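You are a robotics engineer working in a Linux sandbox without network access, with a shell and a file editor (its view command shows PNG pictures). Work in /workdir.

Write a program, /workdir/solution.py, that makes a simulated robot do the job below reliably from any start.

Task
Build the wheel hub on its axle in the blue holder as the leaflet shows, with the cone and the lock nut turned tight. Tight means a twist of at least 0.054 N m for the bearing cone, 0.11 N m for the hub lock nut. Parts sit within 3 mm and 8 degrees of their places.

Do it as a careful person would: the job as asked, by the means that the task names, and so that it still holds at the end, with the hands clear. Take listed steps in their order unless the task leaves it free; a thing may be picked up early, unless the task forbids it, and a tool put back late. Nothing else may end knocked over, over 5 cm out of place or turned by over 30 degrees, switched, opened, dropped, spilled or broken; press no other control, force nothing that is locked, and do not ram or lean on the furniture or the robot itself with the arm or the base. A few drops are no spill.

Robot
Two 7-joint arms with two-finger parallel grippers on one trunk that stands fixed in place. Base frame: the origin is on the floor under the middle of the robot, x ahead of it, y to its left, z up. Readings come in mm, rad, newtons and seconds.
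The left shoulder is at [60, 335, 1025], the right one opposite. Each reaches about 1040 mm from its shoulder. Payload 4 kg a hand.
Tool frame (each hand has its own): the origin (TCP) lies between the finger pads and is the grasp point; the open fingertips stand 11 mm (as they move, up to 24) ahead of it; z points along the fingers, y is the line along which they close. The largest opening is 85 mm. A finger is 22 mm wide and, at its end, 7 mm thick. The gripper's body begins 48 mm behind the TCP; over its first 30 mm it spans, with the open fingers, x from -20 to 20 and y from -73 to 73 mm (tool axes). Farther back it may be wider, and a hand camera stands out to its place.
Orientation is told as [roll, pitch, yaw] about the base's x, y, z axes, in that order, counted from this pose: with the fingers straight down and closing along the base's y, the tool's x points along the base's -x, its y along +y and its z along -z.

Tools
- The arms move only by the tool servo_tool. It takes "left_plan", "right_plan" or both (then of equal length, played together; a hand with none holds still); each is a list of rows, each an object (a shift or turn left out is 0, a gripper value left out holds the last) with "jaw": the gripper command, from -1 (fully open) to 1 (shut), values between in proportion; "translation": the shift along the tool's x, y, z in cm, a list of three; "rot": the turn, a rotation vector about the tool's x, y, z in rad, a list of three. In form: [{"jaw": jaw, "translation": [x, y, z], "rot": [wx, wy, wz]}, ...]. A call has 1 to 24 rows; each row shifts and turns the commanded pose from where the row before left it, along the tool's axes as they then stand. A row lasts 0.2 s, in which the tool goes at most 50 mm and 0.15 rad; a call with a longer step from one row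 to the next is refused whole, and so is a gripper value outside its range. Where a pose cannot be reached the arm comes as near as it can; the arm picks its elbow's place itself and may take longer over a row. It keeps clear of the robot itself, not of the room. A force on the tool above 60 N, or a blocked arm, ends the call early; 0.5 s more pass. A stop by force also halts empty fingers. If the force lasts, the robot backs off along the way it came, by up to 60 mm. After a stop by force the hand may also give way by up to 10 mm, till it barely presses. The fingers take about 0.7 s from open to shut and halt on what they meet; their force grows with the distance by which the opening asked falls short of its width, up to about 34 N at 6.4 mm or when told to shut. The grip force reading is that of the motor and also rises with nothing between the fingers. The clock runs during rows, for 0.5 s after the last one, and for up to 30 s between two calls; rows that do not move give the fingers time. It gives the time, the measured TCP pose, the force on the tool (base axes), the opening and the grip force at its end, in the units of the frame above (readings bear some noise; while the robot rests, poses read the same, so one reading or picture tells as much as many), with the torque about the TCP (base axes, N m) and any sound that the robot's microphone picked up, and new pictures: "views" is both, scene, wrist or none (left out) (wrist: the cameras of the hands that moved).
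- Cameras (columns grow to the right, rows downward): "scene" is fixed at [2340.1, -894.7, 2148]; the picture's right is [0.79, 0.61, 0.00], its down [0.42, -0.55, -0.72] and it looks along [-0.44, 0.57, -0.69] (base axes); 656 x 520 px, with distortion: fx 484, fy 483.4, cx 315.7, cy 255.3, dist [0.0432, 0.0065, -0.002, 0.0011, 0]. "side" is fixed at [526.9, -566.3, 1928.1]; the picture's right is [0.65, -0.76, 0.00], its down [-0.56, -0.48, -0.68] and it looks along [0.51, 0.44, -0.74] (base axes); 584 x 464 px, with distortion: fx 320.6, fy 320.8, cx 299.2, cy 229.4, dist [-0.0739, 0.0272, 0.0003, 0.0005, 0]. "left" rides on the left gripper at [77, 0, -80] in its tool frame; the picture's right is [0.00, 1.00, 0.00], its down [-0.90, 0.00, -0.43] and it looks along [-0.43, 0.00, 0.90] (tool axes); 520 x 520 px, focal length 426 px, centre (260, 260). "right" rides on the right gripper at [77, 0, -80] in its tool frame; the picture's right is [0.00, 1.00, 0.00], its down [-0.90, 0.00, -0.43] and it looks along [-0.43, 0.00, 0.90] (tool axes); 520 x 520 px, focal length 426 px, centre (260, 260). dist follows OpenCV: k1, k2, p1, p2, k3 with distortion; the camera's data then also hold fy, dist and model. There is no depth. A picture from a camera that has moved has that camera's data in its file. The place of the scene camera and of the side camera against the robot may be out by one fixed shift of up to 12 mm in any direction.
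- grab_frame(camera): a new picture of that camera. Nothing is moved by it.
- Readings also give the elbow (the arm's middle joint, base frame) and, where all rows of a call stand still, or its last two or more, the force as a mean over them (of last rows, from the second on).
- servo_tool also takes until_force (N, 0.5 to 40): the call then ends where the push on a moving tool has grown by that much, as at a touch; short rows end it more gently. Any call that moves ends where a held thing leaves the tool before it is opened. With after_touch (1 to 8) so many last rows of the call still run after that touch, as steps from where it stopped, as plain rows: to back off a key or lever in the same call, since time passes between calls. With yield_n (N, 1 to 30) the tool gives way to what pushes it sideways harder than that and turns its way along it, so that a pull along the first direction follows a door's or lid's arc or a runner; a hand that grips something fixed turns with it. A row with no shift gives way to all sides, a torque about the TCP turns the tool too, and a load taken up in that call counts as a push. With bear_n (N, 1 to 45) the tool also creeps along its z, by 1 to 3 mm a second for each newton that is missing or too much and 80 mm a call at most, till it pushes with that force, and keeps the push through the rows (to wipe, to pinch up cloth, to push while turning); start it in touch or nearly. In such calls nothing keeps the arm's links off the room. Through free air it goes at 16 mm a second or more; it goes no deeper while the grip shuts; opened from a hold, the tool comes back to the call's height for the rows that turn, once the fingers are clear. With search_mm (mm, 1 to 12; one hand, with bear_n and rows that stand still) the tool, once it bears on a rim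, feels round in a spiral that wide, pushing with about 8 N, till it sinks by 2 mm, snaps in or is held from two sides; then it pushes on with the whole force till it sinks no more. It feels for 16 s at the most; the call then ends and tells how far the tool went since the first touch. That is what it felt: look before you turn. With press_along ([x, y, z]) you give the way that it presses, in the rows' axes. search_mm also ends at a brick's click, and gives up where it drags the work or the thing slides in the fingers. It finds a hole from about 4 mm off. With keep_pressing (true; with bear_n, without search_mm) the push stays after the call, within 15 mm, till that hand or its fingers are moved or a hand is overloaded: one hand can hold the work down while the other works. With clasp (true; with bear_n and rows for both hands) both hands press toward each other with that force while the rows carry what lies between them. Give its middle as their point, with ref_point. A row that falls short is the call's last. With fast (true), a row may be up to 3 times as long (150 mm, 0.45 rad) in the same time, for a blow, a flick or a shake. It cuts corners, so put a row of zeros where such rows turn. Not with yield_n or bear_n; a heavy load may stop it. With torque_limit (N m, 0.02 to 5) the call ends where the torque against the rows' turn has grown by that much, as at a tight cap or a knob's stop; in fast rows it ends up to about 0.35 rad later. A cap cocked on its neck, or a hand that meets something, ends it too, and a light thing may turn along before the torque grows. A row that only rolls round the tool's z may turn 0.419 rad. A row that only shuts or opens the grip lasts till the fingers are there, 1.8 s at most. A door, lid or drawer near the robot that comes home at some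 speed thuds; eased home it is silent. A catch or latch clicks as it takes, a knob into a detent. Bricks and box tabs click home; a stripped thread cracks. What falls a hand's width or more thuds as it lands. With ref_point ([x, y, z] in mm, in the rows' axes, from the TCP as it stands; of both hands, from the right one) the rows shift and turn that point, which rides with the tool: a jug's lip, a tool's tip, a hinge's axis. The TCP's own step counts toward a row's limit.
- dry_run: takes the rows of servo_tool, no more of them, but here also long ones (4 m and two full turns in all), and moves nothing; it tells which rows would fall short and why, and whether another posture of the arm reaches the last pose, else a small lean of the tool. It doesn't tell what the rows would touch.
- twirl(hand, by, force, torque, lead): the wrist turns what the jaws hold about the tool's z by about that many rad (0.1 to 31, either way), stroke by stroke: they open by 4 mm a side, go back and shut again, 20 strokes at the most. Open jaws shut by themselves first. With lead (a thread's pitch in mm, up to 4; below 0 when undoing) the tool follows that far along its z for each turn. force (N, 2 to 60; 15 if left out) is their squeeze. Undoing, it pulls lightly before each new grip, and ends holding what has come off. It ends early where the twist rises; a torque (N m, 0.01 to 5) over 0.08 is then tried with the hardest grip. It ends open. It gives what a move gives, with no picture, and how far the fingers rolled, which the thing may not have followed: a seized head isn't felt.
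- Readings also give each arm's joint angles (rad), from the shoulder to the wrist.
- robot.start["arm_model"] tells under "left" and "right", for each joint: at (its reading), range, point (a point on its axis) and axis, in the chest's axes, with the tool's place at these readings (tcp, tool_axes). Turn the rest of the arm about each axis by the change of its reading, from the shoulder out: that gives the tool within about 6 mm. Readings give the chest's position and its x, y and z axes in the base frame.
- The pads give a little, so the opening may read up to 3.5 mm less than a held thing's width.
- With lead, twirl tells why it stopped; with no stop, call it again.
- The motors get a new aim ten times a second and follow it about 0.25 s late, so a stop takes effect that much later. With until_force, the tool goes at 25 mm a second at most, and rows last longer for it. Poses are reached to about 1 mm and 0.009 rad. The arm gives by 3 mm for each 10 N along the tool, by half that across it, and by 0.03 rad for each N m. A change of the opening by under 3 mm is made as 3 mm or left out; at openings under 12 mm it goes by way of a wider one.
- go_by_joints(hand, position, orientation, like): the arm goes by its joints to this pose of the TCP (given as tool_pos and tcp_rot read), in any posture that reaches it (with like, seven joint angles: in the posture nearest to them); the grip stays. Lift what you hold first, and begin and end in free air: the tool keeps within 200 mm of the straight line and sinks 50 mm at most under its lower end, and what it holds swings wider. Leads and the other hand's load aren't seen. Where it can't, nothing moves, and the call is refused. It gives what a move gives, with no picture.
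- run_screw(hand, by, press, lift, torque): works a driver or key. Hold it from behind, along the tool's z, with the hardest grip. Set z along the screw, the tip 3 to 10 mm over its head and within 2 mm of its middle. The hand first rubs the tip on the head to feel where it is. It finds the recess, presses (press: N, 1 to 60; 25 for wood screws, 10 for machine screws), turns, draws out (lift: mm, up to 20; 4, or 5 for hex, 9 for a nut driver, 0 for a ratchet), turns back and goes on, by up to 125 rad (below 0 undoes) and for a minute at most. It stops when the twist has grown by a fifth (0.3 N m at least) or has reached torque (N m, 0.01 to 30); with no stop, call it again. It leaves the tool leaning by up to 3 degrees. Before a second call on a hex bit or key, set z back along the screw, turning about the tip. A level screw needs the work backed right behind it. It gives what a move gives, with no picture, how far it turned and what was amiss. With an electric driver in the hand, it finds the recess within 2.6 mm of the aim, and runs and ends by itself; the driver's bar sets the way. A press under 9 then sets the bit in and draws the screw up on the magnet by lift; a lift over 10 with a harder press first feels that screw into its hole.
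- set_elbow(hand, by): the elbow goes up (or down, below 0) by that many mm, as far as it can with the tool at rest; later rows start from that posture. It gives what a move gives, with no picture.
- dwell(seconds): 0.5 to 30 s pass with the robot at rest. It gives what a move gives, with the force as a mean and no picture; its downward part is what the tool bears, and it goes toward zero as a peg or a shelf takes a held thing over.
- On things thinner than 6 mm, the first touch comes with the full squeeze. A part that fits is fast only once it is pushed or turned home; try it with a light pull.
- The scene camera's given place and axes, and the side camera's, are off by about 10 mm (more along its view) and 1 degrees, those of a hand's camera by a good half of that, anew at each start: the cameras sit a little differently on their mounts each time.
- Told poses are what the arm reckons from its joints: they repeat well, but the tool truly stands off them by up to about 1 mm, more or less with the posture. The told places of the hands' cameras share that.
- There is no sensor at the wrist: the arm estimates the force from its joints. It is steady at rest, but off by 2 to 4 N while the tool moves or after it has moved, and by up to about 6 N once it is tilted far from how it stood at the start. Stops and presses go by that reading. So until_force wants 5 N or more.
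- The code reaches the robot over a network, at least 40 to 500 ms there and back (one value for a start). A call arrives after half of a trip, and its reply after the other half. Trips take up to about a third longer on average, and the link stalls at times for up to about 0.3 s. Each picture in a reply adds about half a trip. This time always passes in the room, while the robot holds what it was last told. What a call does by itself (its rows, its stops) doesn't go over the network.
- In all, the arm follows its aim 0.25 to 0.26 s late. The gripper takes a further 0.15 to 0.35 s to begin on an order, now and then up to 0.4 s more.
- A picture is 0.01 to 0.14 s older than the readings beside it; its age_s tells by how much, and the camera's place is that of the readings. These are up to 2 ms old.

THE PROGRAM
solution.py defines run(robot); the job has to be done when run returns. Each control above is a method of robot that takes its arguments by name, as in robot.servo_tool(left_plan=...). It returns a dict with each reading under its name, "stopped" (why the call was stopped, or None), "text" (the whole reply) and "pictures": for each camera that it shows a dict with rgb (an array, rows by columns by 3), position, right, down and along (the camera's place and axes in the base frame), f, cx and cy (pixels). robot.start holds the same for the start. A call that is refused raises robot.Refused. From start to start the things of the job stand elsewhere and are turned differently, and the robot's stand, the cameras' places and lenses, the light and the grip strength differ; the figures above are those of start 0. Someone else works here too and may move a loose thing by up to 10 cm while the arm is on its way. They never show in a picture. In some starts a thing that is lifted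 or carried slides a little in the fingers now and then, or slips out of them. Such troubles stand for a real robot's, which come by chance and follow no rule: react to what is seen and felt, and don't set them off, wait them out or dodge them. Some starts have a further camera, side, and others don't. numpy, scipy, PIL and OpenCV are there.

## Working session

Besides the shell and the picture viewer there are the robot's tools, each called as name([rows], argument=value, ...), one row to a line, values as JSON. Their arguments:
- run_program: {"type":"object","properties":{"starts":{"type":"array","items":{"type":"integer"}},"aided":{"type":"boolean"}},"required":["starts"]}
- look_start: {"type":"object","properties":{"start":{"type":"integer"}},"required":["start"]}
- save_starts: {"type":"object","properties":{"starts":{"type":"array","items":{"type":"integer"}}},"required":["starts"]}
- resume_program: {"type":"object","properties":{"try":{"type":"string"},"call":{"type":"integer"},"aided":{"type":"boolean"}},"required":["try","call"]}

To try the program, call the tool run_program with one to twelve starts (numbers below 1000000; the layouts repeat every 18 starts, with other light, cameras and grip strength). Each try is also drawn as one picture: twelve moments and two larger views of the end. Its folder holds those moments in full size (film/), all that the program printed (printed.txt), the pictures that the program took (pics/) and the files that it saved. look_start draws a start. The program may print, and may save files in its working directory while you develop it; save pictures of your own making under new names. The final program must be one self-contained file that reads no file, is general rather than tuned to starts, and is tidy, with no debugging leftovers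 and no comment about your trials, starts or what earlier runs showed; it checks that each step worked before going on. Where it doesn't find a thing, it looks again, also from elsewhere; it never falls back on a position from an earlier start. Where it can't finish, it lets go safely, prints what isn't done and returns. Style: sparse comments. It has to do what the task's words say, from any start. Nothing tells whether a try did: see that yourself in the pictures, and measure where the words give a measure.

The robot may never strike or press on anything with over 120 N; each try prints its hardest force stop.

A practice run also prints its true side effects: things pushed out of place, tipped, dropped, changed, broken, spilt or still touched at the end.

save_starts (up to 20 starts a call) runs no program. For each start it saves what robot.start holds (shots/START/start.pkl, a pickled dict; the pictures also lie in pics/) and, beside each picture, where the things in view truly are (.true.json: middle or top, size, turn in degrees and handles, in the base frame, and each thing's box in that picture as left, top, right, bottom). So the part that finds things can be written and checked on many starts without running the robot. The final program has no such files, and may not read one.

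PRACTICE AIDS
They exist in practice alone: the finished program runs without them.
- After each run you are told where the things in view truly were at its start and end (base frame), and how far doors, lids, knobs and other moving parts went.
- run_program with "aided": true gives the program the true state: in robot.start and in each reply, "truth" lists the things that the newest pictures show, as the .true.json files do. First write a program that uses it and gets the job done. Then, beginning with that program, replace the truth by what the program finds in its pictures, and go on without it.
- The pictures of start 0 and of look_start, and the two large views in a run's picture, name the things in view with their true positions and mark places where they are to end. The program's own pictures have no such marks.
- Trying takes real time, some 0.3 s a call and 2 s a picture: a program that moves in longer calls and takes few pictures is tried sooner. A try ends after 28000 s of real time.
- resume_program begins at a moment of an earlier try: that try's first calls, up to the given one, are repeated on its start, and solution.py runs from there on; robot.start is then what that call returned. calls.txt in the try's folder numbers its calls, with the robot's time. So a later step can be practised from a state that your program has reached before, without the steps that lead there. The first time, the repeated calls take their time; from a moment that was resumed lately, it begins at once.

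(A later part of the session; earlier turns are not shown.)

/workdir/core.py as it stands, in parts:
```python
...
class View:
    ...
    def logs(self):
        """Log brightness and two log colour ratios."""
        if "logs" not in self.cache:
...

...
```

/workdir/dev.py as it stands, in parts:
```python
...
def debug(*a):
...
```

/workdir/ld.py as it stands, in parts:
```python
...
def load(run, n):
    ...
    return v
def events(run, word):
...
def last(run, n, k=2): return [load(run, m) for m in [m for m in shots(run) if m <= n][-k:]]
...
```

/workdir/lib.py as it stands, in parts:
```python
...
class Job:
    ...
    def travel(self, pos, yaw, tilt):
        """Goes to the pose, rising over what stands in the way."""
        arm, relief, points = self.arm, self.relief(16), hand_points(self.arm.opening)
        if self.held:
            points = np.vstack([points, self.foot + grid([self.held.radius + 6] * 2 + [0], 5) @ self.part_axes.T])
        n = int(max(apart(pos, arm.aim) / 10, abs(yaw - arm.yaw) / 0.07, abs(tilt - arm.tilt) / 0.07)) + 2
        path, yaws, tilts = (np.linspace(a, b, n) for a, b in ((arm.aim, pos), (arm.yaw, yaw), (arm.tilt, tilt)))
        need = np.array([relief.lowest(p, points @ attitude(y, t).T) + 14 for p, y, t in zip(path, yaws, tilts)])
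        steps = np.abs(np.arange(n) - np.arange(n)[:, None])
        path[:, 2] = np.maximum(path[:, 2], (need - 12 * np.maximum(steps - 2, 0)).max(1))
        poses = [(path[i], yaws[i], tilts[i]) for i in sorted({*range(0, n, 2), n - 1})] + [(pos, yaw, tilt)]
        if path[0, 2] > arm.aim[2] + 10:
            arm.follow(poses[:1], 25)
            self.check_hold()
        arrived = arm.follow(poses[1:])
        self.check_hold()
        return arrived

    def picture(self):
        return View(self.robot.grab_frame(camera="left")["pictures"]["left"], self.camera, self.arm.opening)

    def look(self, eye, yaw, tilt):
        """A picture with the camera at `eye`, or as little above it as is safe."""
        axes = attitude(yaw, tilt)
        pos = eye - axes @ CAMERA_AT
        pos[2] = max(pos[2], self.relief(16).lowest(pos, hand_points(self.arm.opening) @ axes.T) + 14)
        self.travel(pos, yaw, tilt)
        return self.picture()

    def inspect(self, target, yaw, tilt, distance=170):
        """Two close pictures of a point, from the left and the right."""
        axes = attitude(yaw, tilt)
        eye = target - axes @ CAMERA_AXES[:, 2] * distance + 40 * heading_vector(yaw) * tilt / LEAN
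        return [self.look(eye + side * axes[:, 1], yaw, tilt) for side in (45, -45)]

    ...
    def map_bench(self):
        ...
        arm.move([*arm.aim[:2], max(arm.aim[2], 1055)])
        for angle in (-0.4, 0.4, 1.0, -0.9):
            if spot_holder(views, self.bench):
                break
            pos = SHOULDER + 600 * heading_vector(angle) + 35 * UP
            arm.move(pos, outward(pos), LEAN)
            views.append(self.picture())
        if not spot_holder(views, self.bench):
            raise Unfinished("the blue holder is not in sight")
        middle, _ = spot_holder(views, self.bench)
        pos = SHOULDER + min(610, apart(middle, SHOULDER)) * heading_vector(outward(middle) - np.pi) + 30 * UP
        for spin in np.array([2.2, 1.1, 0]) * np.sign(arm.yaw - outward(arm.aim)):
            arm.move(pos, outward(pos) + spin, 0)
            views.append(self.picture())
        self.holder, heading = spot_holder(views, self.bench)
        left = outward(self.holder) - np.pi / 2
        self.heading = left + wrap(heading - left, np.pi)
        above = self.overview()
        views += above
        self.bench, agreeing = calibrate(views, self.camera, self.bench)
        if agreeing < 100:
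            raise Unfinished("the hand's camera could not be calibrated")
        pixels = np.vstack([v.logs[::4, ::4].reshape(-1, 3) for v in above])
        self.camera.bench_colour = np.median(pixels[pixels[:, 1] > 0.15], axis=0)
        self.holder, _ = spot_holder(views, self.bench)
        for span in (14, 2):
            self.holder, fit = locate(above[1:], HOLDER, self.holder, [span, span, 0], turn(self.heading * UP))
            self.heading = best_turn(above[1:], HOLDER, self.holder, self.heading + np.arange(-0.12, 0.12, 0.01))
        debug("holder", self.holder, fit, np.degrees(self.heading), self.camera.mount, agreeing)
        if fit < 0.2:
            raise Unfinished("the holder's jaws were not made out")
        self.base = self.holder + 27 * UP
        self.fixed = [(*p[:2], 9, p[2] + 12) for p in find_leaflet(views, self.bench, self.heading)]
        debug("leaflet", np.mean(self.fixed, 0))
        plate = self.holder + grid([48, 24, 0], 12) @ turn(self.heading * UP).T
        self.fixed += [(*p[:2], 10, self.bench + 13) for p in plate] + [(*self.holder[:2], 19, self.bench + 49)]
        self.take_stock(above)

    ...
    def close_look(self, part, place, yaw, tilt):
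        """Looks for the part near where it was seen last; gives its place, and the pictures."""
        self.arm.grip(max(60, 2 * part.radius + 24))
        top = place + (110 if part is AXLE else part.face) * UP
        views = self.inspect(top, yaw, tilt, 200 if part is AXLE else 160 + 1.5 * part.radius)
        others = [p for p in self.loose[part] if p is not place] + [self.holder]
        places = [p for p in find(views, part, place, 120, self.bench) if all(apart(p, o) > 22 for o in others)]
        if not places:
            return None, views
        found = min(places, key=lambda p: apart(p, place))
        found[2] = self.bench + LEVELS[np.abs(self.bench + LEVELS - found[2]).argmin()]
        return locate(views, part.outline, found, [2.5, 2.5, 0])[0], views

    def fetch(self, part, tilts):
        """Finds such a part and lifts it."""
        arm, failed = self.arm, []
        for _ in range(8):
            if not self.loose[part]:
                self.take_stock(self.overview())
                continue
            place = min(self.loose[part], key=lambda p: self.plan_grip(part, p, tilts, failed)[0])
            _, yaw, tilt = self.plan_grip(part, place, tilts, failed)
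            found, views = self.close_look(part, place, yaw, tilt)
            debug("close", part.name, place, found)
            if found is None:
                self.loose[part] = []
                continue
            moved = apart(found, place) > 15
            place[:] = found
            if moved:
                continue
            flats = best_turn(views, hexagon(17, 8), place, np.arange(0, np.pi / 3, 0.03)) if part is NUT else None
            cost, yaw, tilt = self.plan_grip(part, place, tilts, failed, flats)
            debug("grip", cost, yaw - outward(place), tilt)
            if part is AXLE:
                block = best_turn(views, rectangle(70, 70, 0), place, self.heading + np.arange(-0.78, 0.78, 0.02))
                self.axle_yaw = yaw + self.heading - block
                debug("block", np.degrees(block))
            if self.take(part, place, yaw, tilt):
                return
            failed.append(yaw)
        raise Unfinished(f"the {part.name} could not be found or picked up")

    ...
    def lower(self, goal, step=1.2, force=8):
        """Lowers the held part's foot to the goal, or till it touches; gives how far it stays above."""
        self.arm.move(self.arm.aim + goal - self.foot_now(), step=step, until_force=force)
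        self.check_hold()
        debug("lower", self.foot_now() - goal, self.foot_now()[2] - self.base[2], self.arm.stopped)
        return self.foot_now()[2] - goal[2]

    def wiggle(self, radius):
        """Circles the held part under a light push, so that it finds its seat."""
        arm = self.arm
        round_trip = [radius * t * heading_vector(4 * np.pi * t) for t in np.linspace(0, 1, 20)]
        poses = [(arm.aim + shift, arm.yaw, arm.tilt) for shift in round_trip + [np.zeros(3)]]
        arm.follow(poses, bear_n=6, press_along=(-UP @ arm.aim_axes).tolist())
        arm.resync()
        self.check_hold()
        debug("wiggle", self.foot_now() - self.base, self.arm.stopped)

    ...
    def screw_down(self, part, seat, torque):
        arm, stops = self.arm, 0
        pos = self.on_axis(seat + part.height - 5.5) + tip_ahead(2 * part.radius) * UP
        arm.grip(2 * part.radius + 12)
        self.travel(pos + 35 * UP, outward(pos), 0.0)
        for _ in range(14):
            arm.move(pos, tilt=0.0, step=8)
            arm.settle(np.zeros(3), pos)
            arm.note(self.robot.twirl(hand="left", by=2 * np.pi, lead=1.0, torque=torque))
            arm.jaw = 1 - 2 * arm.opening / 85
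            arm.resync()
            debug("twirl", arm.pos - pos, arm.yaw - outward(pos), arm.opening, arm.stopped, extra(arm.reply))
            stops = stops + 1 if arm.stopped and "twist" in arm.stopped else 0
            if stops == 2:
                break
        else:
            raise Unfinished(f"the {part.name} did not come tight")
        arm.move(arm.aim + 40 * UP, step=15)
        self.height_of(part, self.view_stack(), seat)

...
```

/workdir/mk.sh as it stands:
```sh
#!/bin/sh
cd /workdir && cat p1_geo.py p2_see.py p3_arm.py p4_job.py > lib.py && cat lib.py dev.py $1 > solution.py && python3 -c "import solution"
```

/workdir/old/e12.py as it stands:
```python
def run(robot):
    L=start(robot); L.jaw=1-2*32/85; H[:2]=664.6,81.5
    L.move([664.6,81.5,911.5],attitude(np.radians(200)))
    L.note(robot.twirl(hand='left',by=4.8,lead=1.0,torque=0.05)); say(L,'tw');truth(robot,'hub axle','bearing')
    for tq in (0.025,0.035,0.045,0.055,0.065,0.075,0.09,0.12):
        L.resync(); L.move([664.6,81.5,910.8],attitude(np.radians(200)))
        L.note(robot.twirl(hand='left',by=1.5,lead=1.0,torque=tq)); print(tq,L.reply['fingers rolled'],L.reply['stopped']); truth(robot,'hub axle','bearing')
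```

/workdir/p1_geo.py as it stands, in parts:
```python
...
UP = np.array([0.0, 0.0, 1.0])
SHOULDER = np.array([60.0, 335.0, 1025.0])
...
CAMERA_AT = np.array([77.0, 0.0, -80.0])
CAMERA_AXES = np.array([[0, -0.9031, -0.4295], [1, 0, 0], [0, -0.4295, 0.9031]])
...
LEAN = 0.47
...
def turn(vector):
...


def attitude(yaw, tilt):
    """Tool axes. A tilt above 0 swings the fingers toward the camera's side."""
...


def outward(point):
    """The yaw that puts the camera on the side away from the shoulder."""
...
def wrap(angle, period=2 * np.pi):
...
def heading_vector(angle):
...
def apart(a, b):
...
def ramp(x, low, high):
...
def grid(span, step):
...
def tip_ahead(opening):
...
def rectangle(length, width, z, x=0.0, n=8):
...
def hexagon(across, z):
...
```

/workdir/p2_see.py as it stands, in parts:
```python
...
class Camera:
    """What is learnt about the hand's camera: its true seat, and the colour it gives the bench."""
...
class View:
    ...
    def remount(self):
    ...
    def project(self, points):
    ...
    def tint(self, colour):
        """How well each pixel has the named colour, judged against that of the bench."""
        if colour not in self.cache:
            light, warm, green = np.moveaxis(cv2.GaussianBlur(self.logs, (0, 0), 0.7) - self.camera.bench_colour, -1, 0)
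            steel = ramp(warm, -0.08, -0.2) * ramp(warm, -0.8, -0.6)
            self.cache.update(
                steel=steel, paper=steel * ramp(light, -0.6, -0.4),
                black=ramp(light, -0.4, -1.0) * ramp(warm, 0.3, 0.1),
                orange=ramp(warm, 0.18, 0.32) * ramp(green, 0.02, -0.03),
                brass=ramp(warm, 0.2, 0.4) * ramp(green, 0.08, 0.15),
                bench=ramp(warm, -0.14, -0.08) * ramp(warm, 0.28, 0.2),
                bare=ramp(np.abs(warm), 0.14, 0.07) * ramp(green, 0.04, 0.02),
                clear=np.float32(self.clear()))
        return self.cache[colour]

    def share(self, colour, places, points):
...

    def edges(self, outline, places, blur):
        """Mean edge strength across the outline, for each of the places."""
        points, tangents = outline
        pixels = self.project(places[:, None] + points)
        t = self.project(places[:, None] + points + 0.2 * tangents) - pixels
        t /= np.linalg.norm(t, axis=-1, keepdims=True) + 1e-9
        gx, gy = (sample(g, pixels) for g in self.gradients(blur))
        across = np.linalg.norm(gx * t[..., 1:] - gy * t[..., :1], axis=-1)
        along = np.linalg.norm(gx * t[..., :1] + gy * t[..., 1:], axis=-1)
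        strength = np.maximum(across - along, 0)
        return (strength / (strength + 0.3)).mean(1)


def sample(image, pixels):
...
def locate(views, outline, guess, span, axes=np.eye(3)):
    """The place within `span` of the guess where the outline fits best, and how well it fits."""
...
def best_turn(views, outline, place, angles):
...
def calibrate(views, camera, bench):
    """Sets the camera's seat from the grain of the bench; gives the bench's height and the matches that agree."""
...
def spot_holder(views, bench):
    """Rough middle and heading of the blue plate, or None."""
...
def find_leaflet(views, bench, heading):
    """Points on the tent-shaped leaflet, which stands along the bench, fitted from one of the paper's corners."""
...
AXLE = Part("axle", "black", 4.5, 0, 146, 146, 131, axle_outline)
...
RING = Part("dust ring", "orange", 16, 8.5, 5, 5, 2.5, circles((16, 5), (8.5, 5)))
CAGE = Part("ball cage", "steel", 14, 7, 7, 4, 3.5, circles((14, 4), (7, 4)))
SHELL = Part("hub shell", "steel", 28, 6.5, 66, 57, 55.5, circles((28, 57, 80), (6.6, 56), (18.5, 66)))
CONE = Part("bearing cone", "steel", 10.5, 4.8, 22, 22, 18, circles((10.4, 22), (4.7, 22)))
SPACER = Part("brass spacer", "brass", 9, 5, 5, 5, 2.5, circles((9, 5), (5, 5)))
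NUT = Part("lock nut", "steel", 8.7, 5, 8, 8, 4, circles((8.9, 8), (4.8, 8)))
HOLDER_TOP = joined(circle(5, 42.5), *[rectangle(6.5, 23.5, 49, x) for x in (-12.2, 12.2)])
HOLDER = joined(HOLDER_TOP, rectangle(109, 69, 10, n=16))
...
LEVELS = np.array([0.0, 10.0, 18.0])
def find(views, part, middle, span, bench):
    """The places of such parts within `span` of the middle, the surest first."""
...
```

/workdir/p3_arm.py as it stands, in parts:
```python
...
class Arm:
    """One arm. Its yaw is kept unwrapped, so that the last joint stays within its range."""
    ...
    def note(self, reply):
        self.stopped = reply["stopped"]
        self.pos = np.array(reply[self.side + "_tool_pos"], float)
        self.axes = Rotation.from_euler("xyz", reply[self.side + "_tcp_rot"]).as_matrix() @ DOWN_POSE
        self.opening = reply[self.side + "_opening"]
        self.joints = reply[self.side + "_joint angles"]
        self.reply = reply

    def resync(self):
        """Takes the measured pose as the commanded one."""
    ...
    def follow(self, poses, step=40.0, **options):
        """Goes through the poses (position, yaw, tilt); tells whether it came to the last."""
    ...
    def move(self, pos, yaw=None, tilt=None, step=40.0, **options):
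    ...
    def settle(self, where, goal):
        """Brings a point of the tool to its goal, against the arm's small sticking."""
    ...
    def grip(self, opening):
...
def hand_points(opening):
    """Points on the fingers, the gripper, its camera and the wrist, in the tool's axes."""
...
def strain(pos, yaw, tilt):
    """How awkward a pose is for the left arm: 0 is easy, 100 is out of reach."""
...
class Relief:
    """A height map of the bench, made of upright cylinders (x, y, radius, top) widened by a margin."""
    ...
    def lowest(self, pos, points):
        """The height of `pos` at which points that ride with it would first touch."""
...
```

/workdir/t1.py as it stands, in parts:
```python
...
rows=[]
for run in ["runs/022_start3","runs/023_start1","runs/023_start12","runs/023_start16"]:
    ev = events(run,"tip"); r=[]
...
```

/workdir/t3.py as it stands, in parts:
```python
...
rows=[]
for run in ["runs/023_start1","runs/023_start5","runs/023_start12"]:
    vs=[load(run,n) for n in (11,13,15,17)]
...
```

View /workdir/v/a.png

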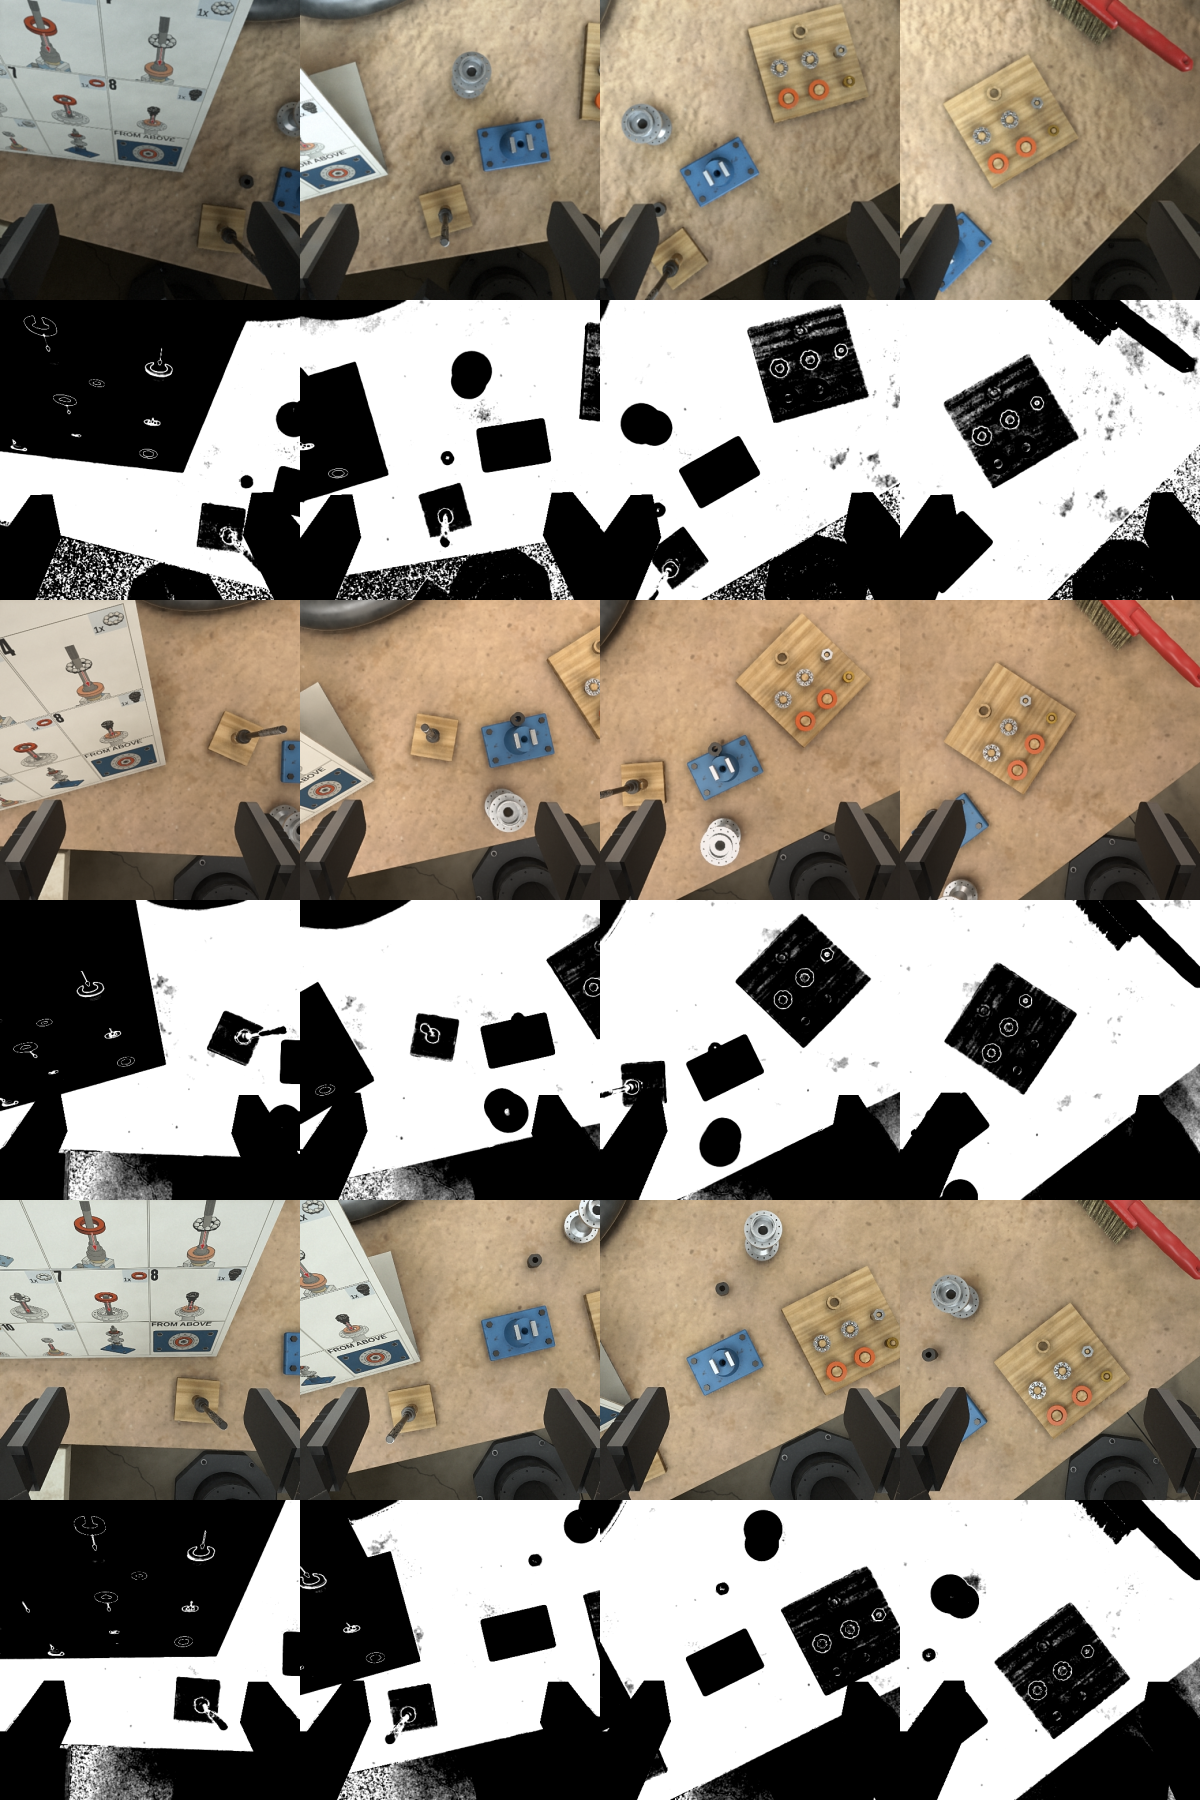

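```bash
cd /workdir; cat > t2.py <<'E'
from ld import *
steps=[(RING,37),(CAGE,42.5),(SHELL,39.7),(CAGE,96),(RING,103),(CONE,99),(CONE,95),(SPACER,117),(NUT,128),(NUT,122)]
def feat(v,k):
    soft=cv2.GaussianBlur(v.logs,(0,0),2.5)
    detail=cv2.GaussianBlur(np.abs(cv2.GaussianBlur(v.logs[...,0],(0,0),0.8)-soft[...,0]),(0,0),2.5)
    return np.dstack([soft-np.median(soft,axis=(0,1)),k*detail])
def change(a,b,part,place,k=5):
    pts = place + part.inside
    d=[np.linalg.norm(sample(feat(u,k),u.project(pts))-sample(feat(v,k),v.project(pts)),axis=1) for u,v in zip(a,b)]
    return round(float(np.median(d)),2)
for run in ["runs/022_start3","runs/023_start1","runs/023_start12","runs/023_start16"]:
    ev = events(run,"tip"); V=[last(run,n) for n,_ in ev]; b=V[0][0].d["base"]
    print(run, [change(V[i],V[i+1],p,b+s*UP) for i,(p,s) in enumerate(steps)])
    print("  neg", change(V[6],V[7],SPACER,b+117*UP), change(V[9],V[10],NUT,b+128*UP), change(V[1],V[2],SHELL,b+39.7*UP), change(V[3],V[4],SHELL,b+39.7*UP), change(V[5],V[6],RING,b+103*UP))
E
python3 t2.py
```

```text
runs/022_start3 [1.31, 0.93, 0.59, 0.76, 1.33, 1.07, 0.17, 0.95, 0.76, 0.18]
  neg 0.17 0.16 0.09 0.1 0.4
runs/023_start1 [1.29, 0.95, 0.49, 0.33, 1.19, 0.86, 0.15, 0.88, 0.7, 0.09]
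  neg 0.1 0.1 0.04 0.07 0.3
runs/023_start12 [1.22, 0.95, 0.48, 0.74, 1.12, 0.88, 0.12, 0.94, 0.7, 0.13]
  neg 0.15 0.14 0.09 0.17 0.3
runs/023_start16 [1.2, 0.98, 0.48, 0.58, 1.18, 0.87, 0.1, 0.95, 0.78, 0.13]
  neg 0.1 0.11 0.04 0.07 0.35
```

```bash
cd /workdir; cp p4_job.py old/p4_v1.py; cp p2_see.py old/p2_v1.py; python3 - <<'E'
import re
s=open('p2_see.py').read()
s=s.replace('''    def edges(self, outline, places, blur):''','''    def looks(self, points):
        """Colour and graininess at each point, for comparing pictures taken at different times."""
        soft = cv2.GaussianBlur(self.logs, (0, 0), 2.5)
        grain = np.abs(cv2.GaussianBlur(self.logs[..., 0], (0, 0), 0.8) - soft[..., 0])
        image = np.dstack([soft - np.median(soft, axis=(0, 1)), 5 * cv2.GaussianBlur(grain, (0, 0), 2.5)])
        return sample(image, self.project(points))

    def edges(self, outline, places, blur):''')
open('p2_see.py','w').write(s)
s=open('p3_arm.py').read()
s=s.replace('''        self.reply = reply
''','')
open('p3_arm.py','w').write(s)
E
cat > p4_job.py <<'E'

# The job

# Each step: the part, the height of its foot over the axle's lower end once it is on, the height at which
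# the fingers let it go, and how much too high it may then show.
STEPS = [(AXLE, 0, 0, 2.5), (RING, 37, 37, 3), (CAGE, 42.5, 47, 6), (SHELL, 39.7, 39.7, 3), (CAGE, 96, 110.5, 15),
         (RING, 103, 111.5, 15), (CONE, 99, 99, 9), (SPACER, 117, 122.5, 4), (NUT, 128, 128, 4)]
# The turns that bring a part home at 1 mm a turn, the twist that is asked for, and the least that will do.
THREADS = {CONE: (4, 0.14, 0.085), NUT: (6, 0.18, 0.13)}


class Unfinished(Exception):
    pass


class Slipped(Exception):
    pass


class Job:
    def __init__(self, robot):
        self.robot, self.arm, self.camera = robot, Arm(robot, "left"), Camera()
        self.bench, self.todo, self.held = 750.0, list(STEPS), None
        self.fixed, self.stack, self.loose = [], [], {}

    # Getting about

    def obstacles(self, without=None):
        cylinders = self.fixed + self.stack
        for part, places in self.loose.items():
            cylinders += [(*p[:2], max(part.radius, 10), p[2] + part.height) for p in places if p is not without]
        return cylinders

    def relief(self, margin, without=None):
        return Relief(self.obstacles(without), self.bench, margin)

    def check_hold(self):
        if self.held and (self.arm.opening < 3 or "left the tool" in (self.arm.stopped or "")):
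            raise Slipped

    def travel(self, pos, yaw, tilt):
        """Goes to the pose, rising over what stands in the way."""
        arm, relief, points = self.arm, self.relief(16), hand_points(self.arm.opening)
        if self.held:
            points = np.vstack([points, self.foot + grid([self.held.radius + 6] * 2 + [0], 5) @ self.part_axes.T])
        n = int(max(apart(pos, arm.aim) / 10, abs(yaw - arm.yaw) / 0.07, abs(tilt - arm.tilt) / 0.07)) + 2
        path, yaws, tilts = (np.linspace(a, b, n) for a, b in ((arm.aim, pos), (arm.yaw, yaw), (arm.tilt, tilt)))
        need = np.array([relief.lowest(p, points @ attitude(y, t).T) + 14 for p, y, t in zip(path, yaws, tilts)])
        steps = np.abs(np.arange(n) - np.arange(n)[:, None])
        path[:, 2] = np.maximum(path[:, 2], (need - 12 * np.maximum(steps - 2, 0)).max(1))
        poses = [(path[i], yaws[i], tilts[i]) for i in sorted({*range(0, n, 2), n - 1})] + [(pos, yaw, tilt)]
        if path[0, 2] > arm.aim[2] + 10:
            arm.follow(poses[:1], 25)
            self.check_hold()
        arrived = arm.follow(poses[1:])
        self.check_hold()
        return arrived

    def picture(self):
        return View(self.robot.grab_frame(camera="left")["pictures"]["left"], self.camera, self.arm.opening)

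    def look(self, eye, yaw, tilt):
        """A picture with the camera at `eye`, or as little above it as is safe."""
        axes = attitude(yaw, tilt)
        pos = eye - axes @ CAMERA_AT
        pos[2] = max(pos[2], self.relief(16).lowest(pos, hand_points(self.arm.opening) @ axes.T) + 14)
        self.travel(pos, yaw, tilt)
        return self.picture()

    def inspect(self, target, yaw, tilt, distance=170):
        """Two close pictures of a point, from the left and the right."""
        axes = attitude(yaw, tilt)
        eye = target - axes @ CAMERA_AXES[:, 2] * distance + 40 * heading_vector(yaw) * tilt / LEAN
        return [self.look(eye + side * axes[:, 1], yaw, tilt) for side in (45, -45)]

    # Finding things

    def overview(self, across=0):
        self.arm.grip(85)
        views = []
        for along in (270, 110, -50, -210):
            eye = self.holder + turn(self.heading * UP) @ [along, across, 410 - 0.4 * abs(across)]
            views.append(self.look(eye, outward(eye), LEAN))
        return views

    def map_bench(self):
        arm, start = self.arm, self.robot.start
        Arm(self.robot, "right").move([380, -450, 1100])
        views = [View(start["pictures"]["left"], self.camera, arm.opening)]
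        arm.move([*arm.aim[:2], max(arm.aim[2], 1055)])
        for angle in (-0.4, 0.4, 1.0, -0.9):
            if spot_holder(views, self.bench):
                break
            pos = SHOULDER + 600 * heading_vector(angle) + 35 * UP
            arm.move(pos, outward(pos), LEAN)
            views.append(self.picture())
        if not spot_holder(views, self.bench):
            raise Unfinished("the blue holder is not in sight")
        middle, _ = spot_holder(views, self.bench)
        pos = SHOULDER + min(610, apart(middle, SHOULDER)) * heading_vector(outward(middle) - np.pi) + 30 * UP
        for spin in np.array([2.2, 1.1, 0]) * np.sign(arm.yaw - outward(arm.aim)):
            arm.move(pos, outward(pos) + spin, 0)
            views.append(self.picture())
        self.holder, heading = spot_holder(views, self.bench)
        left = outward(self.holder) - np.pi / 2
        self.heading = left + wrap(heading - left, np.pi)
        above = self.overview()
        views += above
        self.bench, agreeing = calibrate(views, self.camera, self.bench)
        if agreeing < 100:
            raise Unfinished("the hand's camera could not be calibrated")
        pixels = np.vstack([v.logs[::4, ::4].reshape(-1, 3) for v in above])
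        self.camera.bench_colour = np.median(pixels[pixels[:, 1] > 0.15], axis=0)
        self.holder, _ = spot_holder(views, self.bench)
        for span in (14, 2):
            self.holder, fit = locate(above[1:], HOLDER, self.holder, [span, span, 0], turn(self.heading * UP))
            self.heading = best_turn(above[1:], HOLDER, self.holder, self.heading + np.arange(-0.12, 0.12, 0.01))
        debug("holder", self.holder, fit, np.degrees(self.heading), self.camera.mount, agreeing)
        if fit < 0.2:
            raise Unfinished("the holder's jaws were not made out")
        self.fixed = [(*p[:2], 9, p[2] + 12) for p in find_leaflet(views, self.bench, self.heading)]
        debug("leaflet", np.mean(self.fixed, 0))
        plate = self.holder + grid([48, 24, 0], 12) @ turn(self.heading * UP).T
        self.fixed += [(*p[:2], 10, self.bench + 13) for p in plate] + [(*self.holder[:2], 19, self.bench + 49)]
        self.take_stock(above)

    def measure_holder(self):
        self.arm.grip(60)
        views = self.inspect(self.holder + 44 * UP, outward(self.holder), 0.0)
        self.holder, fit = locate(views, HOLDER_TOP, self.holder, [3, 3, 0], turn(self.heading * UP))
        debug("bore", self.holder, fit)
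        self.base = self.holder + 27 * UP
        self.tip = self.base + AXLE.height * UP
        self.hub_yaw = min(outward(self.tip) + np.arange(-2.0, 2.01, 0.25), key=lambda y: strain(self.tip, y, LEAN))
        self.view_hub()

    def take_stock(self, views):
        self.above, wanted = views, [step[0] for step in self.todo]
        self.loose = {part: [p for p in find(views, part, self.holder, 420, self.bench)
                             if apart(p, self.holder) > 22][:wanted.count(part)] for part in wanted}
        debug("stock", {p.name: [q.round().tolist() for q in v] for p, v in self.loose.items()})

    def free_spot(self):
        """A place on the bare bench, in easy reach and with room round it."""
        spots, things = self.holder + grid([240, 240, 0], 15), np.array(self.obstacles())
        bare = sum(weight * np.max([v.share("bare", spots, grid([size, size, 0], size / 5)) for v in self.above], 0)
                   for size, weight in ((35, 400), (70, 100)))
        room = (apart(spots[:, None], things[:, :3]) - things[:, 2] - 0.3 * (things[:, 3] - self.bench)).min(1)
        reach = np.array([strain(spot + 50 * UP, outward(spot), 0.0) for spot in spots])
        return spots[np.argmax(bare + 2 * np.minimum(room, 70) - reach - 0.05 * apart(spots, self.holder))]

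    def view_hub(self):
        self.arm.grip(60)
        self.hub_views = self.inspect(self.base + 121 * UP, self.hub_yaw, LEAN, 185)

    def on_axis(self, height):
        return self.base + (self.tip - self.base) * height / AXLE.height

    def measure_hub(self, part, seat):
        """Measures the axle's tip anew, and gives the place of the part that came on last."""
        tip, fit = locate(self.hub_views, tip_outline, self.base + AXLE.height * UP, [3, 3, 6 if part is AXLE else 3])
        debug("tip", tip - self.base, fit)
        if fit > 0.25:
            self.tip[:2] = tip[:2]
        place, fit = locate(self.hub_views, part.outline, self.on_axis(seat + 4), [3, 3, 8])
        debug("seen", part.name, place - self.on_axis(seat), fit)
        return place

    # Picking up

    def lies_flat(self, part, place):
        return part.height < 10 and place[2] < self.bench + LEVELS[1] + 3

    def grip_pose(self, part, place, yaw, tilt):
        across, depth = -3 * tilt / LEAN, {AXLE: 12, SHELL: 11}.get(part, 5)
        if self.lies_flat(part, place):
            across, depth = -8 * np.sign(tilt), (part.grip - 0.7 - 3 * np.sin(abs(tilt))) / np.cos(tilt)
        return place + part.grip * UP - attitude(yaw, tilt) @ [across, 0, tip_ahead(2 * part.radius) - depth]

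    def plan_grip(self, part, place, tilts, failed, flats=None):
        """The (cost, yaw, tilt) of the best way to take the part; `tilts` holds the cost of each tilt."""
        tight, roomy, flat = self.relief(2.5, place), self.relief(9, place), self.lies_flat(part, place)
        points = np.vstack([hand_points(2 * part.radius + gap) for gap in (0, 14)])
        yaws = outward(place) + np.arange(-2.6, 2.61, 0.13)
        if flats is not None:
            yaws = np.unique(np.round(yaws - wrap(yaws + np.pi / 2 - flats, np.pi / 3), 3))
        ways = []
        for yaw, tilt in itertools.product(yaws, tilts):
            pos, riding = self.grip_pose(part, place, yaw, tilt), points @ attitude(yaw, tilt).T
            cost = strain(pos + 25 * UP, yaw, tilt) + tilts[tilt] + flat * (20 + 60 * abs(tilt))
            cost += 80 * ramp(tight.lowest(pos, riding) - pos[2], 0, 8)
            cost += 15 * ramp(roomy.lowest(pos, riding) - pos[2], -2, 20)
            cost += sum(25 * ramp(abs(yaw - other), 0.7, 0.2) for other in failed)
            ways.append((cost, yaw, tilt))
        return min(ways)

    def close_look(self, part, place, yaw, tilt):
        """Looks for the part near where it was seen last; gives its place, and the pictures."""
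        self.arm.grip(max(60, 2 * part.radius + 24))
        top = place + (110 if part is AXLE else part.face) * UP
        views = self.inspect(top, yaw, tilt, 200 if part is AXLE else 160 + 1.5 * part.radius)
        places = [p for p in find(views, part, place, 40, self.bench) if apart(p, place) < 20]
        if not places:
            return None, views
        found = places[0]
        found[2] = self.bench + LEVELS[np.abs(self.bench + LEVELS - found[2]).argmin()]
        return locate(views, part.outline, found, [2.5, 2.5, 0])[0], views

    def fetch(self, part, tilts):
        """Finds such a part and lifts it."""
        failed, sweeps = [], itertools.cycle((0, -110, 90))
        for _ in range(10):
            if not self.loose[part]:
                self.take_stock(self.overview(next(sweeps)))
                continue
            (_, yaw, tilt), place = min(((self.plan_grip(part, p, tilts, failed), p) for p in self.loose[part]),
                                        key=lambda way: way[0])
            found, views = self.close_look(part, place, yaw, tilt)
            debug("close", part.name, place, found)
            if found is None:
                self.loose[part] = []
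                continue
            place[:] = found
            flats = best_turn(views, hexagon(17, 8), place, np.arange(0, np.pi / 3, 0.03)) if part is NUT else None
            cost, yaw, tilt = self.plan_grip(part, place, tilts, failed, flats)
            debug("grip", cost, yaw - outward(place), tilt)
            if part is AXLE:
                block = best_turn(views, rectangle(70, 70, 0), place, self.heading + np.arange(-0.78, 0.78, 0.02))
                self.axle_yaw = yaw + self.heading - block
                debug("block", np.degrees(block))
            if self.take(part, place, yaw, tilt):
                self.loose[part] = [p for p in self.loose[part] if p is not place]
                self.arm.follow([(self.arm.aim + lift * UP, yaw, tilt) for lift in (2, 5, 9, 14, 20, 27, 35)])
                return self.check_hold()
            failed.append(yaw)
        raise Unfinished(f"the {part.name} could not be found or picked up")

    def take(self, part, place, yaw, tilt):
        arm, width = self.arm, 2 * part.radius
        pos = self.grip_pose(part, place, yaw, tilt)
        hover = pos + (part.height - part.grip + 22) * UP
        arm.grip(width + 14)
        if not self.travel(hover, yaw, tilt):
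            return False
        arm.settle(np.zeros(3), hover)
        arm.move(arm.aim + pos - hover, step=3, until_force=10)
        debug("down", arm.pos - pos, arm.stopped)
        if arm.pos[2] > pos[2] + 3 or not width - 4 < arm.grip(0) < width + 3:
            debug("missed", arm.opening)
            arm.grip(width + 14)
            arm.move(hover, step=10)
            return False
        self.held, self.foot, self.part_axes = part, arm.axes.T @ (place - arm.pos), arm.axes.T @ turn(yaw * UP)
        return True

    def measure_hold(self):
        """Sees how the part really lies in the fingers; gives the tilt that holds it upright, or None."""
        part, view = self.held, self.picture()
        middle = self.foot + self.part_axes[:, 2] * part.grip
        fits = []
        for pitch in np.arange(-0.24, 0.241, 0.015 if part is AXLE else 0.04):
            axes = turn([0, pitch, 0]) @ self.part_axes
            guess = view.tcp + view.tool_axes @ (middle - axes[:, 2] * part.grip)
            place, fit = locate([view], part.outline, guess, [6, 1.2, 6], view.tool_axes @ axes)
            shift = np.linalg.norm(place - guess)
            fits.append((fit - 0.25 * abs(pitch) - 0.006 * shift, place, axes, fit, pitch, place - guess))
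        _, place, axes, fit, pitch, shift = max(fits, key=lambda f: f[0])
        debug("hold", part.name, fit, pitch, shift, self.arm.opening)
        if fit < 0.25:
            return None
        self.foot, self.part_axes = view.tool_axes.T @ (place - view.tcp), axes
        return np.arctan2(axes[0, 2], -axes[2, 2])

    # Handling the held part

    def foot_now(self):
        return self.arm.pos + self.arm.axes @ self.foot

    def carry(self, goal, yaw, tilt):
        return self.travel(goal - attitude(yaw, tilt) @ self.foot, yaw, tilt)

    def lower(self, goal, step=1.2, force=8):
        """Lowers the held part's foot to the goal, or till it touches; gives how far it stays above."""
        self.arm.move(self.arm.aim + goal - self.foot_now(), step=step, until_force=force)
        self.check_hold()
        debug("lower", self.foot_now() - goal, self.foot_now()[2] - self.base[2], bool(self.arm.stopped))
        return self.foot_now()[2] - goal[2]

    def wiggle(self, radius):
        """Circles the held part under a light push, so that it finds its seat."""
        arm = self.arm
        spiral = [radius * t * heading_vector(4 * np.pi * t) for t in np.linspace(0, 1, 20)] + [np.zeros(3)]
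        arm.follow([(arm.aim + s, arm.yaw, arm.tilt) for s in spiral], bear_n=6, press_along=(-UP @ arm.aim_axes).tolist())
        arm.resync()
        self.check_hold()
        debug("wiggle", self.foot_now() - self.base, self.arm.stopped)

    def let_go(self):
        width, self.held = 2 * self.held.radius, None
        self.arm.grip(width + 14)
        self.arm.move(self.arm.aim + 40 * UP, step=15)

    def set_aside(self):
        """Stands the held part on a free place of the bench."""
        part, spot = self.held, self.free_spot()
        debug("aside", part.name, spot)
        self.carry(spot + 20 * UP, outward(spot), self.arm.tilt)
        self.carry(spot + 15 * UP, outward(spot), self.measure_hold() or self.arm.tilt)
        self.lower(spot - 3 * UP)
        self.let_go()
        self.loose[part].append(spot)

    def after_slip(self):
        """Clears the hand; tells whether the part was lost over the holder."""
        part, near = self.held, apart(self.foot_now(), self.holder) < 20
        debug("SLIP", part.name, self.foot_now(), self.foot_now() - self.base, self.arm.opening)
        self.let_go()
        self.loose[part] = []
        return near

    def engage(self, mouth, yaw, depth):
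        """Brings the held part's foot in at `mouth`, by `depth`; tries round about where it stands on a rim."""
        arm = self.arm
        for shift in [np.zeros(3)] * 2 + [r * heading_vector(a * np.pi / 3) for r in (1.8, 3.2) for a in range(6)]:
            self.carry(mouth + 20 * UP + 40 * heading_vector(yaw), yaw, arm.tilt)
            tilt = self.measure_hold()
            if tilt is None:
                return False
            self.carry(mouth + shift + 4 * UP, yaw, tilt)
            arm.settle(self.foot, mouth + shift + 3 * UP)
            self.check_hold()
            if self.lower(mouth + shift - depth * UP) < depth - 5:
                return True
            arm.move(arm.aim + 8 * UP, step=4)
            self.check_hold()
        return False

    # The steps

    def clear_holder(self):
        """Moves a cone out of the way that the built hub would shut in."""
        for _ in range(3):
            if not any(apart(p, self.holder) < 75 for p in self.loose[CONE]):
                return
            try:
                self.fetch(CONE, {0.0: 0, 0.25: 5, LEAN: 10})
                self.set_aside()
            except Slipped:
                self.after_slip()
                self.take_stock(self.overview())

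    def sink_axle(self):
        """Lowers the axle into the bore, turning it to and fro till its nut goes between the jaws."""
        arm = self.arm
        for twist in (0.16, 0.16, -0.48, -0.16, -0.16, -0.16, -0.16, -0.16, 0):
            if self.lower(self.base - 3 * UP) < 5.5:
                break
            arm.move(arm.aim + 3 * UP, step=3)
            axes = attitude(arm.yaw + twist, arm.tilt)
            arm.move(arm.aim + (arm.aim_axes - axes) @ self.foot, arm.yaw + twist)
            self.check_hold()

    def slide_down(self, release):
        if self.arm.tilt < 0.35:
            release = max(release, 90 - self.held.grip)
        goal = self.on_axis(release)
        if 100 < release < 115:
            goal[:2] = self.cup[:2]
        if self.foot_now()[2] > goal[2] + 15:
            self.lower(self.on_axis(release + 12), step=4, force=10)
        if self.lower(goal - 2.5 * UP) > 4.5:
            self.wiggle(1.8)

    def bring(self, part, seat):
        """Fetches the part and starts it on the axle, or the axle in the holder."""
        if part is AXLE:
            self.fetch(part, {0.0: 0, 0.25: 15, LEAN: 30})
            yaw = outward(self.holder) + wrap(self.axle_yaw - outward(self.holder), np.pi / 3)
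            return self.engage(self.base + 17 * UP, yaw, 10)
        deep = seat + part.grip < 90
        self.fetch(part, {LEAN: 0, 0.0: 40} if deep else {LEAN: 0, 0.65: 4, 0.25: 5, 0.0: 10})
        return self.engage(self.tip, self.hub_yaw, 14 if part is SHELL else 10)

    def put_on(self, part, seat, release, slack):
        before, place = self.hub_views, None
        for _ in range(8):
            sure = False
            try:
                if place is None and not self.bring(part, seat):
                    self.set_aside()
                    continue
                if place is None or self.take(part, place, self.hub_yaw, 0.0 if part is AXLE else LEAN):
                    self.sink_axle() if part is AXLE else self.slide_down(release)
                    self.let_go()
                    sure = True
            except Slipped:
                if not self.after_slip():
                    continue
            self.stack.append((*self.base[:2], part.radius + 1, self.base[2] + seat + part.height))
            self.view_hub()
            points = self.on_axis(seat) + part.inside
            change = np.median([np.linalg.norm(a.looks(points) - b.looks(points), axis=1)
                                for a, b in zip(before, self.hub_views)])
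            debug("change", change)
            place = self.measure_hub(part, seat) if change > (0.15 if sure else 0.25) else None
            if place is not None and place[2] < self.base[2] + seat + slack:
                if part is SHELL:
                    self.cup = place
                return
        raise Unfinished(f"the {part.name} would not go to its place")

    def twirl(self, pos, angle, torque):
        """Turns what stands between the fingers; gives the turns made, and whether the twist stopped them."""
        arm = self.arm
        arm.move(pos, tilt=0.0, step=8)
        arm.settle(np.zeros(3), pos)
        reply = self.robot.twirl(hand="left", by=angle, lead=float(np.sign(angle)), torque=torque)
        arm.note(reply)
        arm.jaw = 1 - 2 * arm.opening / 85
        arm.resync()
        debug("twirl", arm.pos - pos, arm.yaw - outward(pos), arm.opening, arm.stopped, reply["fingers rolled"])
        return abs(reply["fingers rolled"]) / (2 * np.pi), "twist" in (arm.stopped or "")

    def screw_down(self, part, start):
        arm, (needed, torque, least) = self.arm, THREADS[part]
        seat = start - needed
        for _ in range(4):
            pos = self.on_axis(seat + part.height - 5.5) + tip_ahead(2 * part.radius) * UP
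            arm.grip(2 * part.radius + 12)
            self.travel(pos + 35 * UP, outward(pos), 0.0)
            total = stops = 0
            while stops < 2 and total < needed + 2.5:
                turns, stopped = self.twirl(pos, 2 * np.pi, torque)
                total, stops = total + max(turns, 0.2), (stops + 1) * stopped
            arm.move(arm.aim + 40 * UP, step=15)
            self.view_hub()
            place = self.measure_hub(part, seat)
            home = place[2] < self.base[2] + seat + 2.2
            if home and stops == 2:
                return
            if home:
                torque = max(least, 0.8 * torque)
            elif self.take(part, place, self.hub_yaw, 0.0):
                if stops:
                    self.twirl(arm.aim, -2 * np.pi, 0.25)
                else:
                    self.wiggle(2.5)
                self.let_go()
        raise Unfinished(f"the {part.name} did not come tight")

    def build(self):
        self.map_bench()
        self.measure_holder()
        self.clear_holder()
        while self.todo:
            part, seat, release, slack = self.todo[0]
            self.put_on(part, seat, release, slack)
            if part in THREADS:
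                self.screw_down(part, seat)
            self.todo.pop(0)

    def withdraw(self):
        try:
            if self.held:
                self.set_aside()
        except Slipped:
            self.after_slip()
        self.arm.move([*self.arm.aim[:2], max(self.arm.aim[2], self.bench + 310)], step=25)


def run(robot):
    job = Job(robot)
    try:
        job.build()
        print("The hub is built, with the cone and the lock nut tight.")
    except (Unfinished, Slipped, robot.Refused) as trouble:
        print(f"Stopped: {trouble}. Not done: {', '.join(step[0].name for step in job.todo)}.")
    job.withdraw()
E
python3 - <<'E'
s=open('/workdir/p2_see.py').read()
s=s.replace('''                bare=ramp(np.abs(warm), 0.14, 0.07) * ramp(green, 0.04, 0.02),
                clear=np.float32(self.clear()))''','''                bare=ramp(np.abs(warm), 0.14, 0.07) * ramp(green, 0.04, 0.02) * self.clear(),
                clear=np.float32(self.clear()))''')
open('/workdir/p2_see.py','w').write(s)
E
./mk.sh; cat > t4.py <<'E'
from ld import *
import time
for run in ["runs/023_start1","runs/023_start5","runs/023_start12","runs/023_start16"]:
    vs=[load(run,n) for n in (11,13,15,17)]
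    d=load(run,27 if "5" not in run else 28).d
    for v in vs:
        v.camera.mount=d["mount"]; v.camera.bench_colour=d["colour"]; v.remount()
    j=Job.__new__(Job); j.bench=d["bench"]; j.holder=d["base"]-27*UP; j.todo=list(STEPS); j.stack=[]
    j.heading=np.radians(135 if run.endswith("t1") else 90)
    j.fixed=[(*p[:2], 9, p[2] + 12) for p in find_leaflet(vs, j.bench, j.heading)]+[(*j.holder[:2], 19, j.bench + 49)]
    t=time.time(); j.take_stock(vs); t1=time.time(); print(run, j.holder, j.free_spot(), t1-t, time.time()-t1)
E
python3 t4.py
```

```text
runs/023_start1 [449.56 491.22 750.45] [599.56 566.22 750.45] 3.3220434188842773 0.10819315910339355
runs/023_start5 [664.25  81.12 749.89] [574.25 261.12 749.89] 3.3071088790893555 0.1024632453918457
runs/023_start12 [663.28  80.09 749.81] [573.28 140.09 749.81] 3.6740097999572754 0.10468697547912598
runs/023_start16 [664.95  80.59 750.12] [574.95  20.59 750.12] 3.524498462677002 0.1121513843536377
```

```bash
cd /workdir; grep -rn "fingers.rolled" --include=*.py . | grep -v "^./runs" | head; grep -rhn "fingers.rolled" runs/01*/printed.txt | cut -c1-400 | head -5
```

```text
./solution.py:886:        debug("twirl", arm.pos - pos, arm.yaw - outward(pos), arm.opening, arm.stopped, reply["fingers rolled"])
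./solution.py:887:        return abs(reply["fingers rolled"]) / (2 * np.pi), "twist" in (arm.stopped or "")
./p4_job.py:421:        debug("twirl", arm.pos - pos, arm.yaw - outward(pos), arm.opening, arm.stopped, reply["fingers rolled"])
./p4_job.py:422:        return abs(reply["fingers rolled"]) / (2 * np.pi), "twist" in (arm.stopped or "")
./lib.py:886:        debug("twirl", arm.pos - pos, arm.yaw - outward(pos), arm.opening, arm.stopped, reply["fingers rolled"])
./lib.py:887:        return abs(reply["fingers rolled"]) / (2 * np.pi), "twist" in (arm.stopped or "")
./old/e12.py:7:        L.note(robot.twirl(hand='left',by=1.5,lead=1.0,torque=tq)); print(tq,L.reply['fingers rolled'],L.reply['stopped']); truth(robot,'hub axle','bearing')
5:tw [663.6  80.4 915.7] aim [666.7  81.8 916.4] F [-2.7 -2.  -2.6] op 32.0 0.0 t 251.1  ['fingers rolled: 6.283', 'strokes: 3']
9:tw [663.3  80.1 915.4] aim [666.7  81.8 916.4] F [-2.7 -1.1  1.2] op 32.0 0.0 t 282.5  ['fingers rolled: 6.283', 'strokes: 3']
13:tw [664.5  80.6 914.7] aim [666.7  81.8 916.4] F [-0.4 -2.   0. ] op 32.0 0.1 t 313.9  ['fingers rolled: 6.283', 'strokes: 3']
17:tw [664.4  82.  914.6] aim [666.7  81.8 916.4] F [-0.8 -2.8  0.3] op 32.0 0.2 t 353.3 the twist at the wrist rose to the torque asked for ['fingers rolled: 5.655', 'strokes: 4']
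1:tw 0.07 [664.5  82.6 914.8] aim [664.4  82.  914.7] F [-0.8 -1.7 -2. ] op 31.7 0.0 t 366.3 the twist at the wrist rose to the torque asked for ['fingers rolled: 0.035', 'strokes: 2']
```

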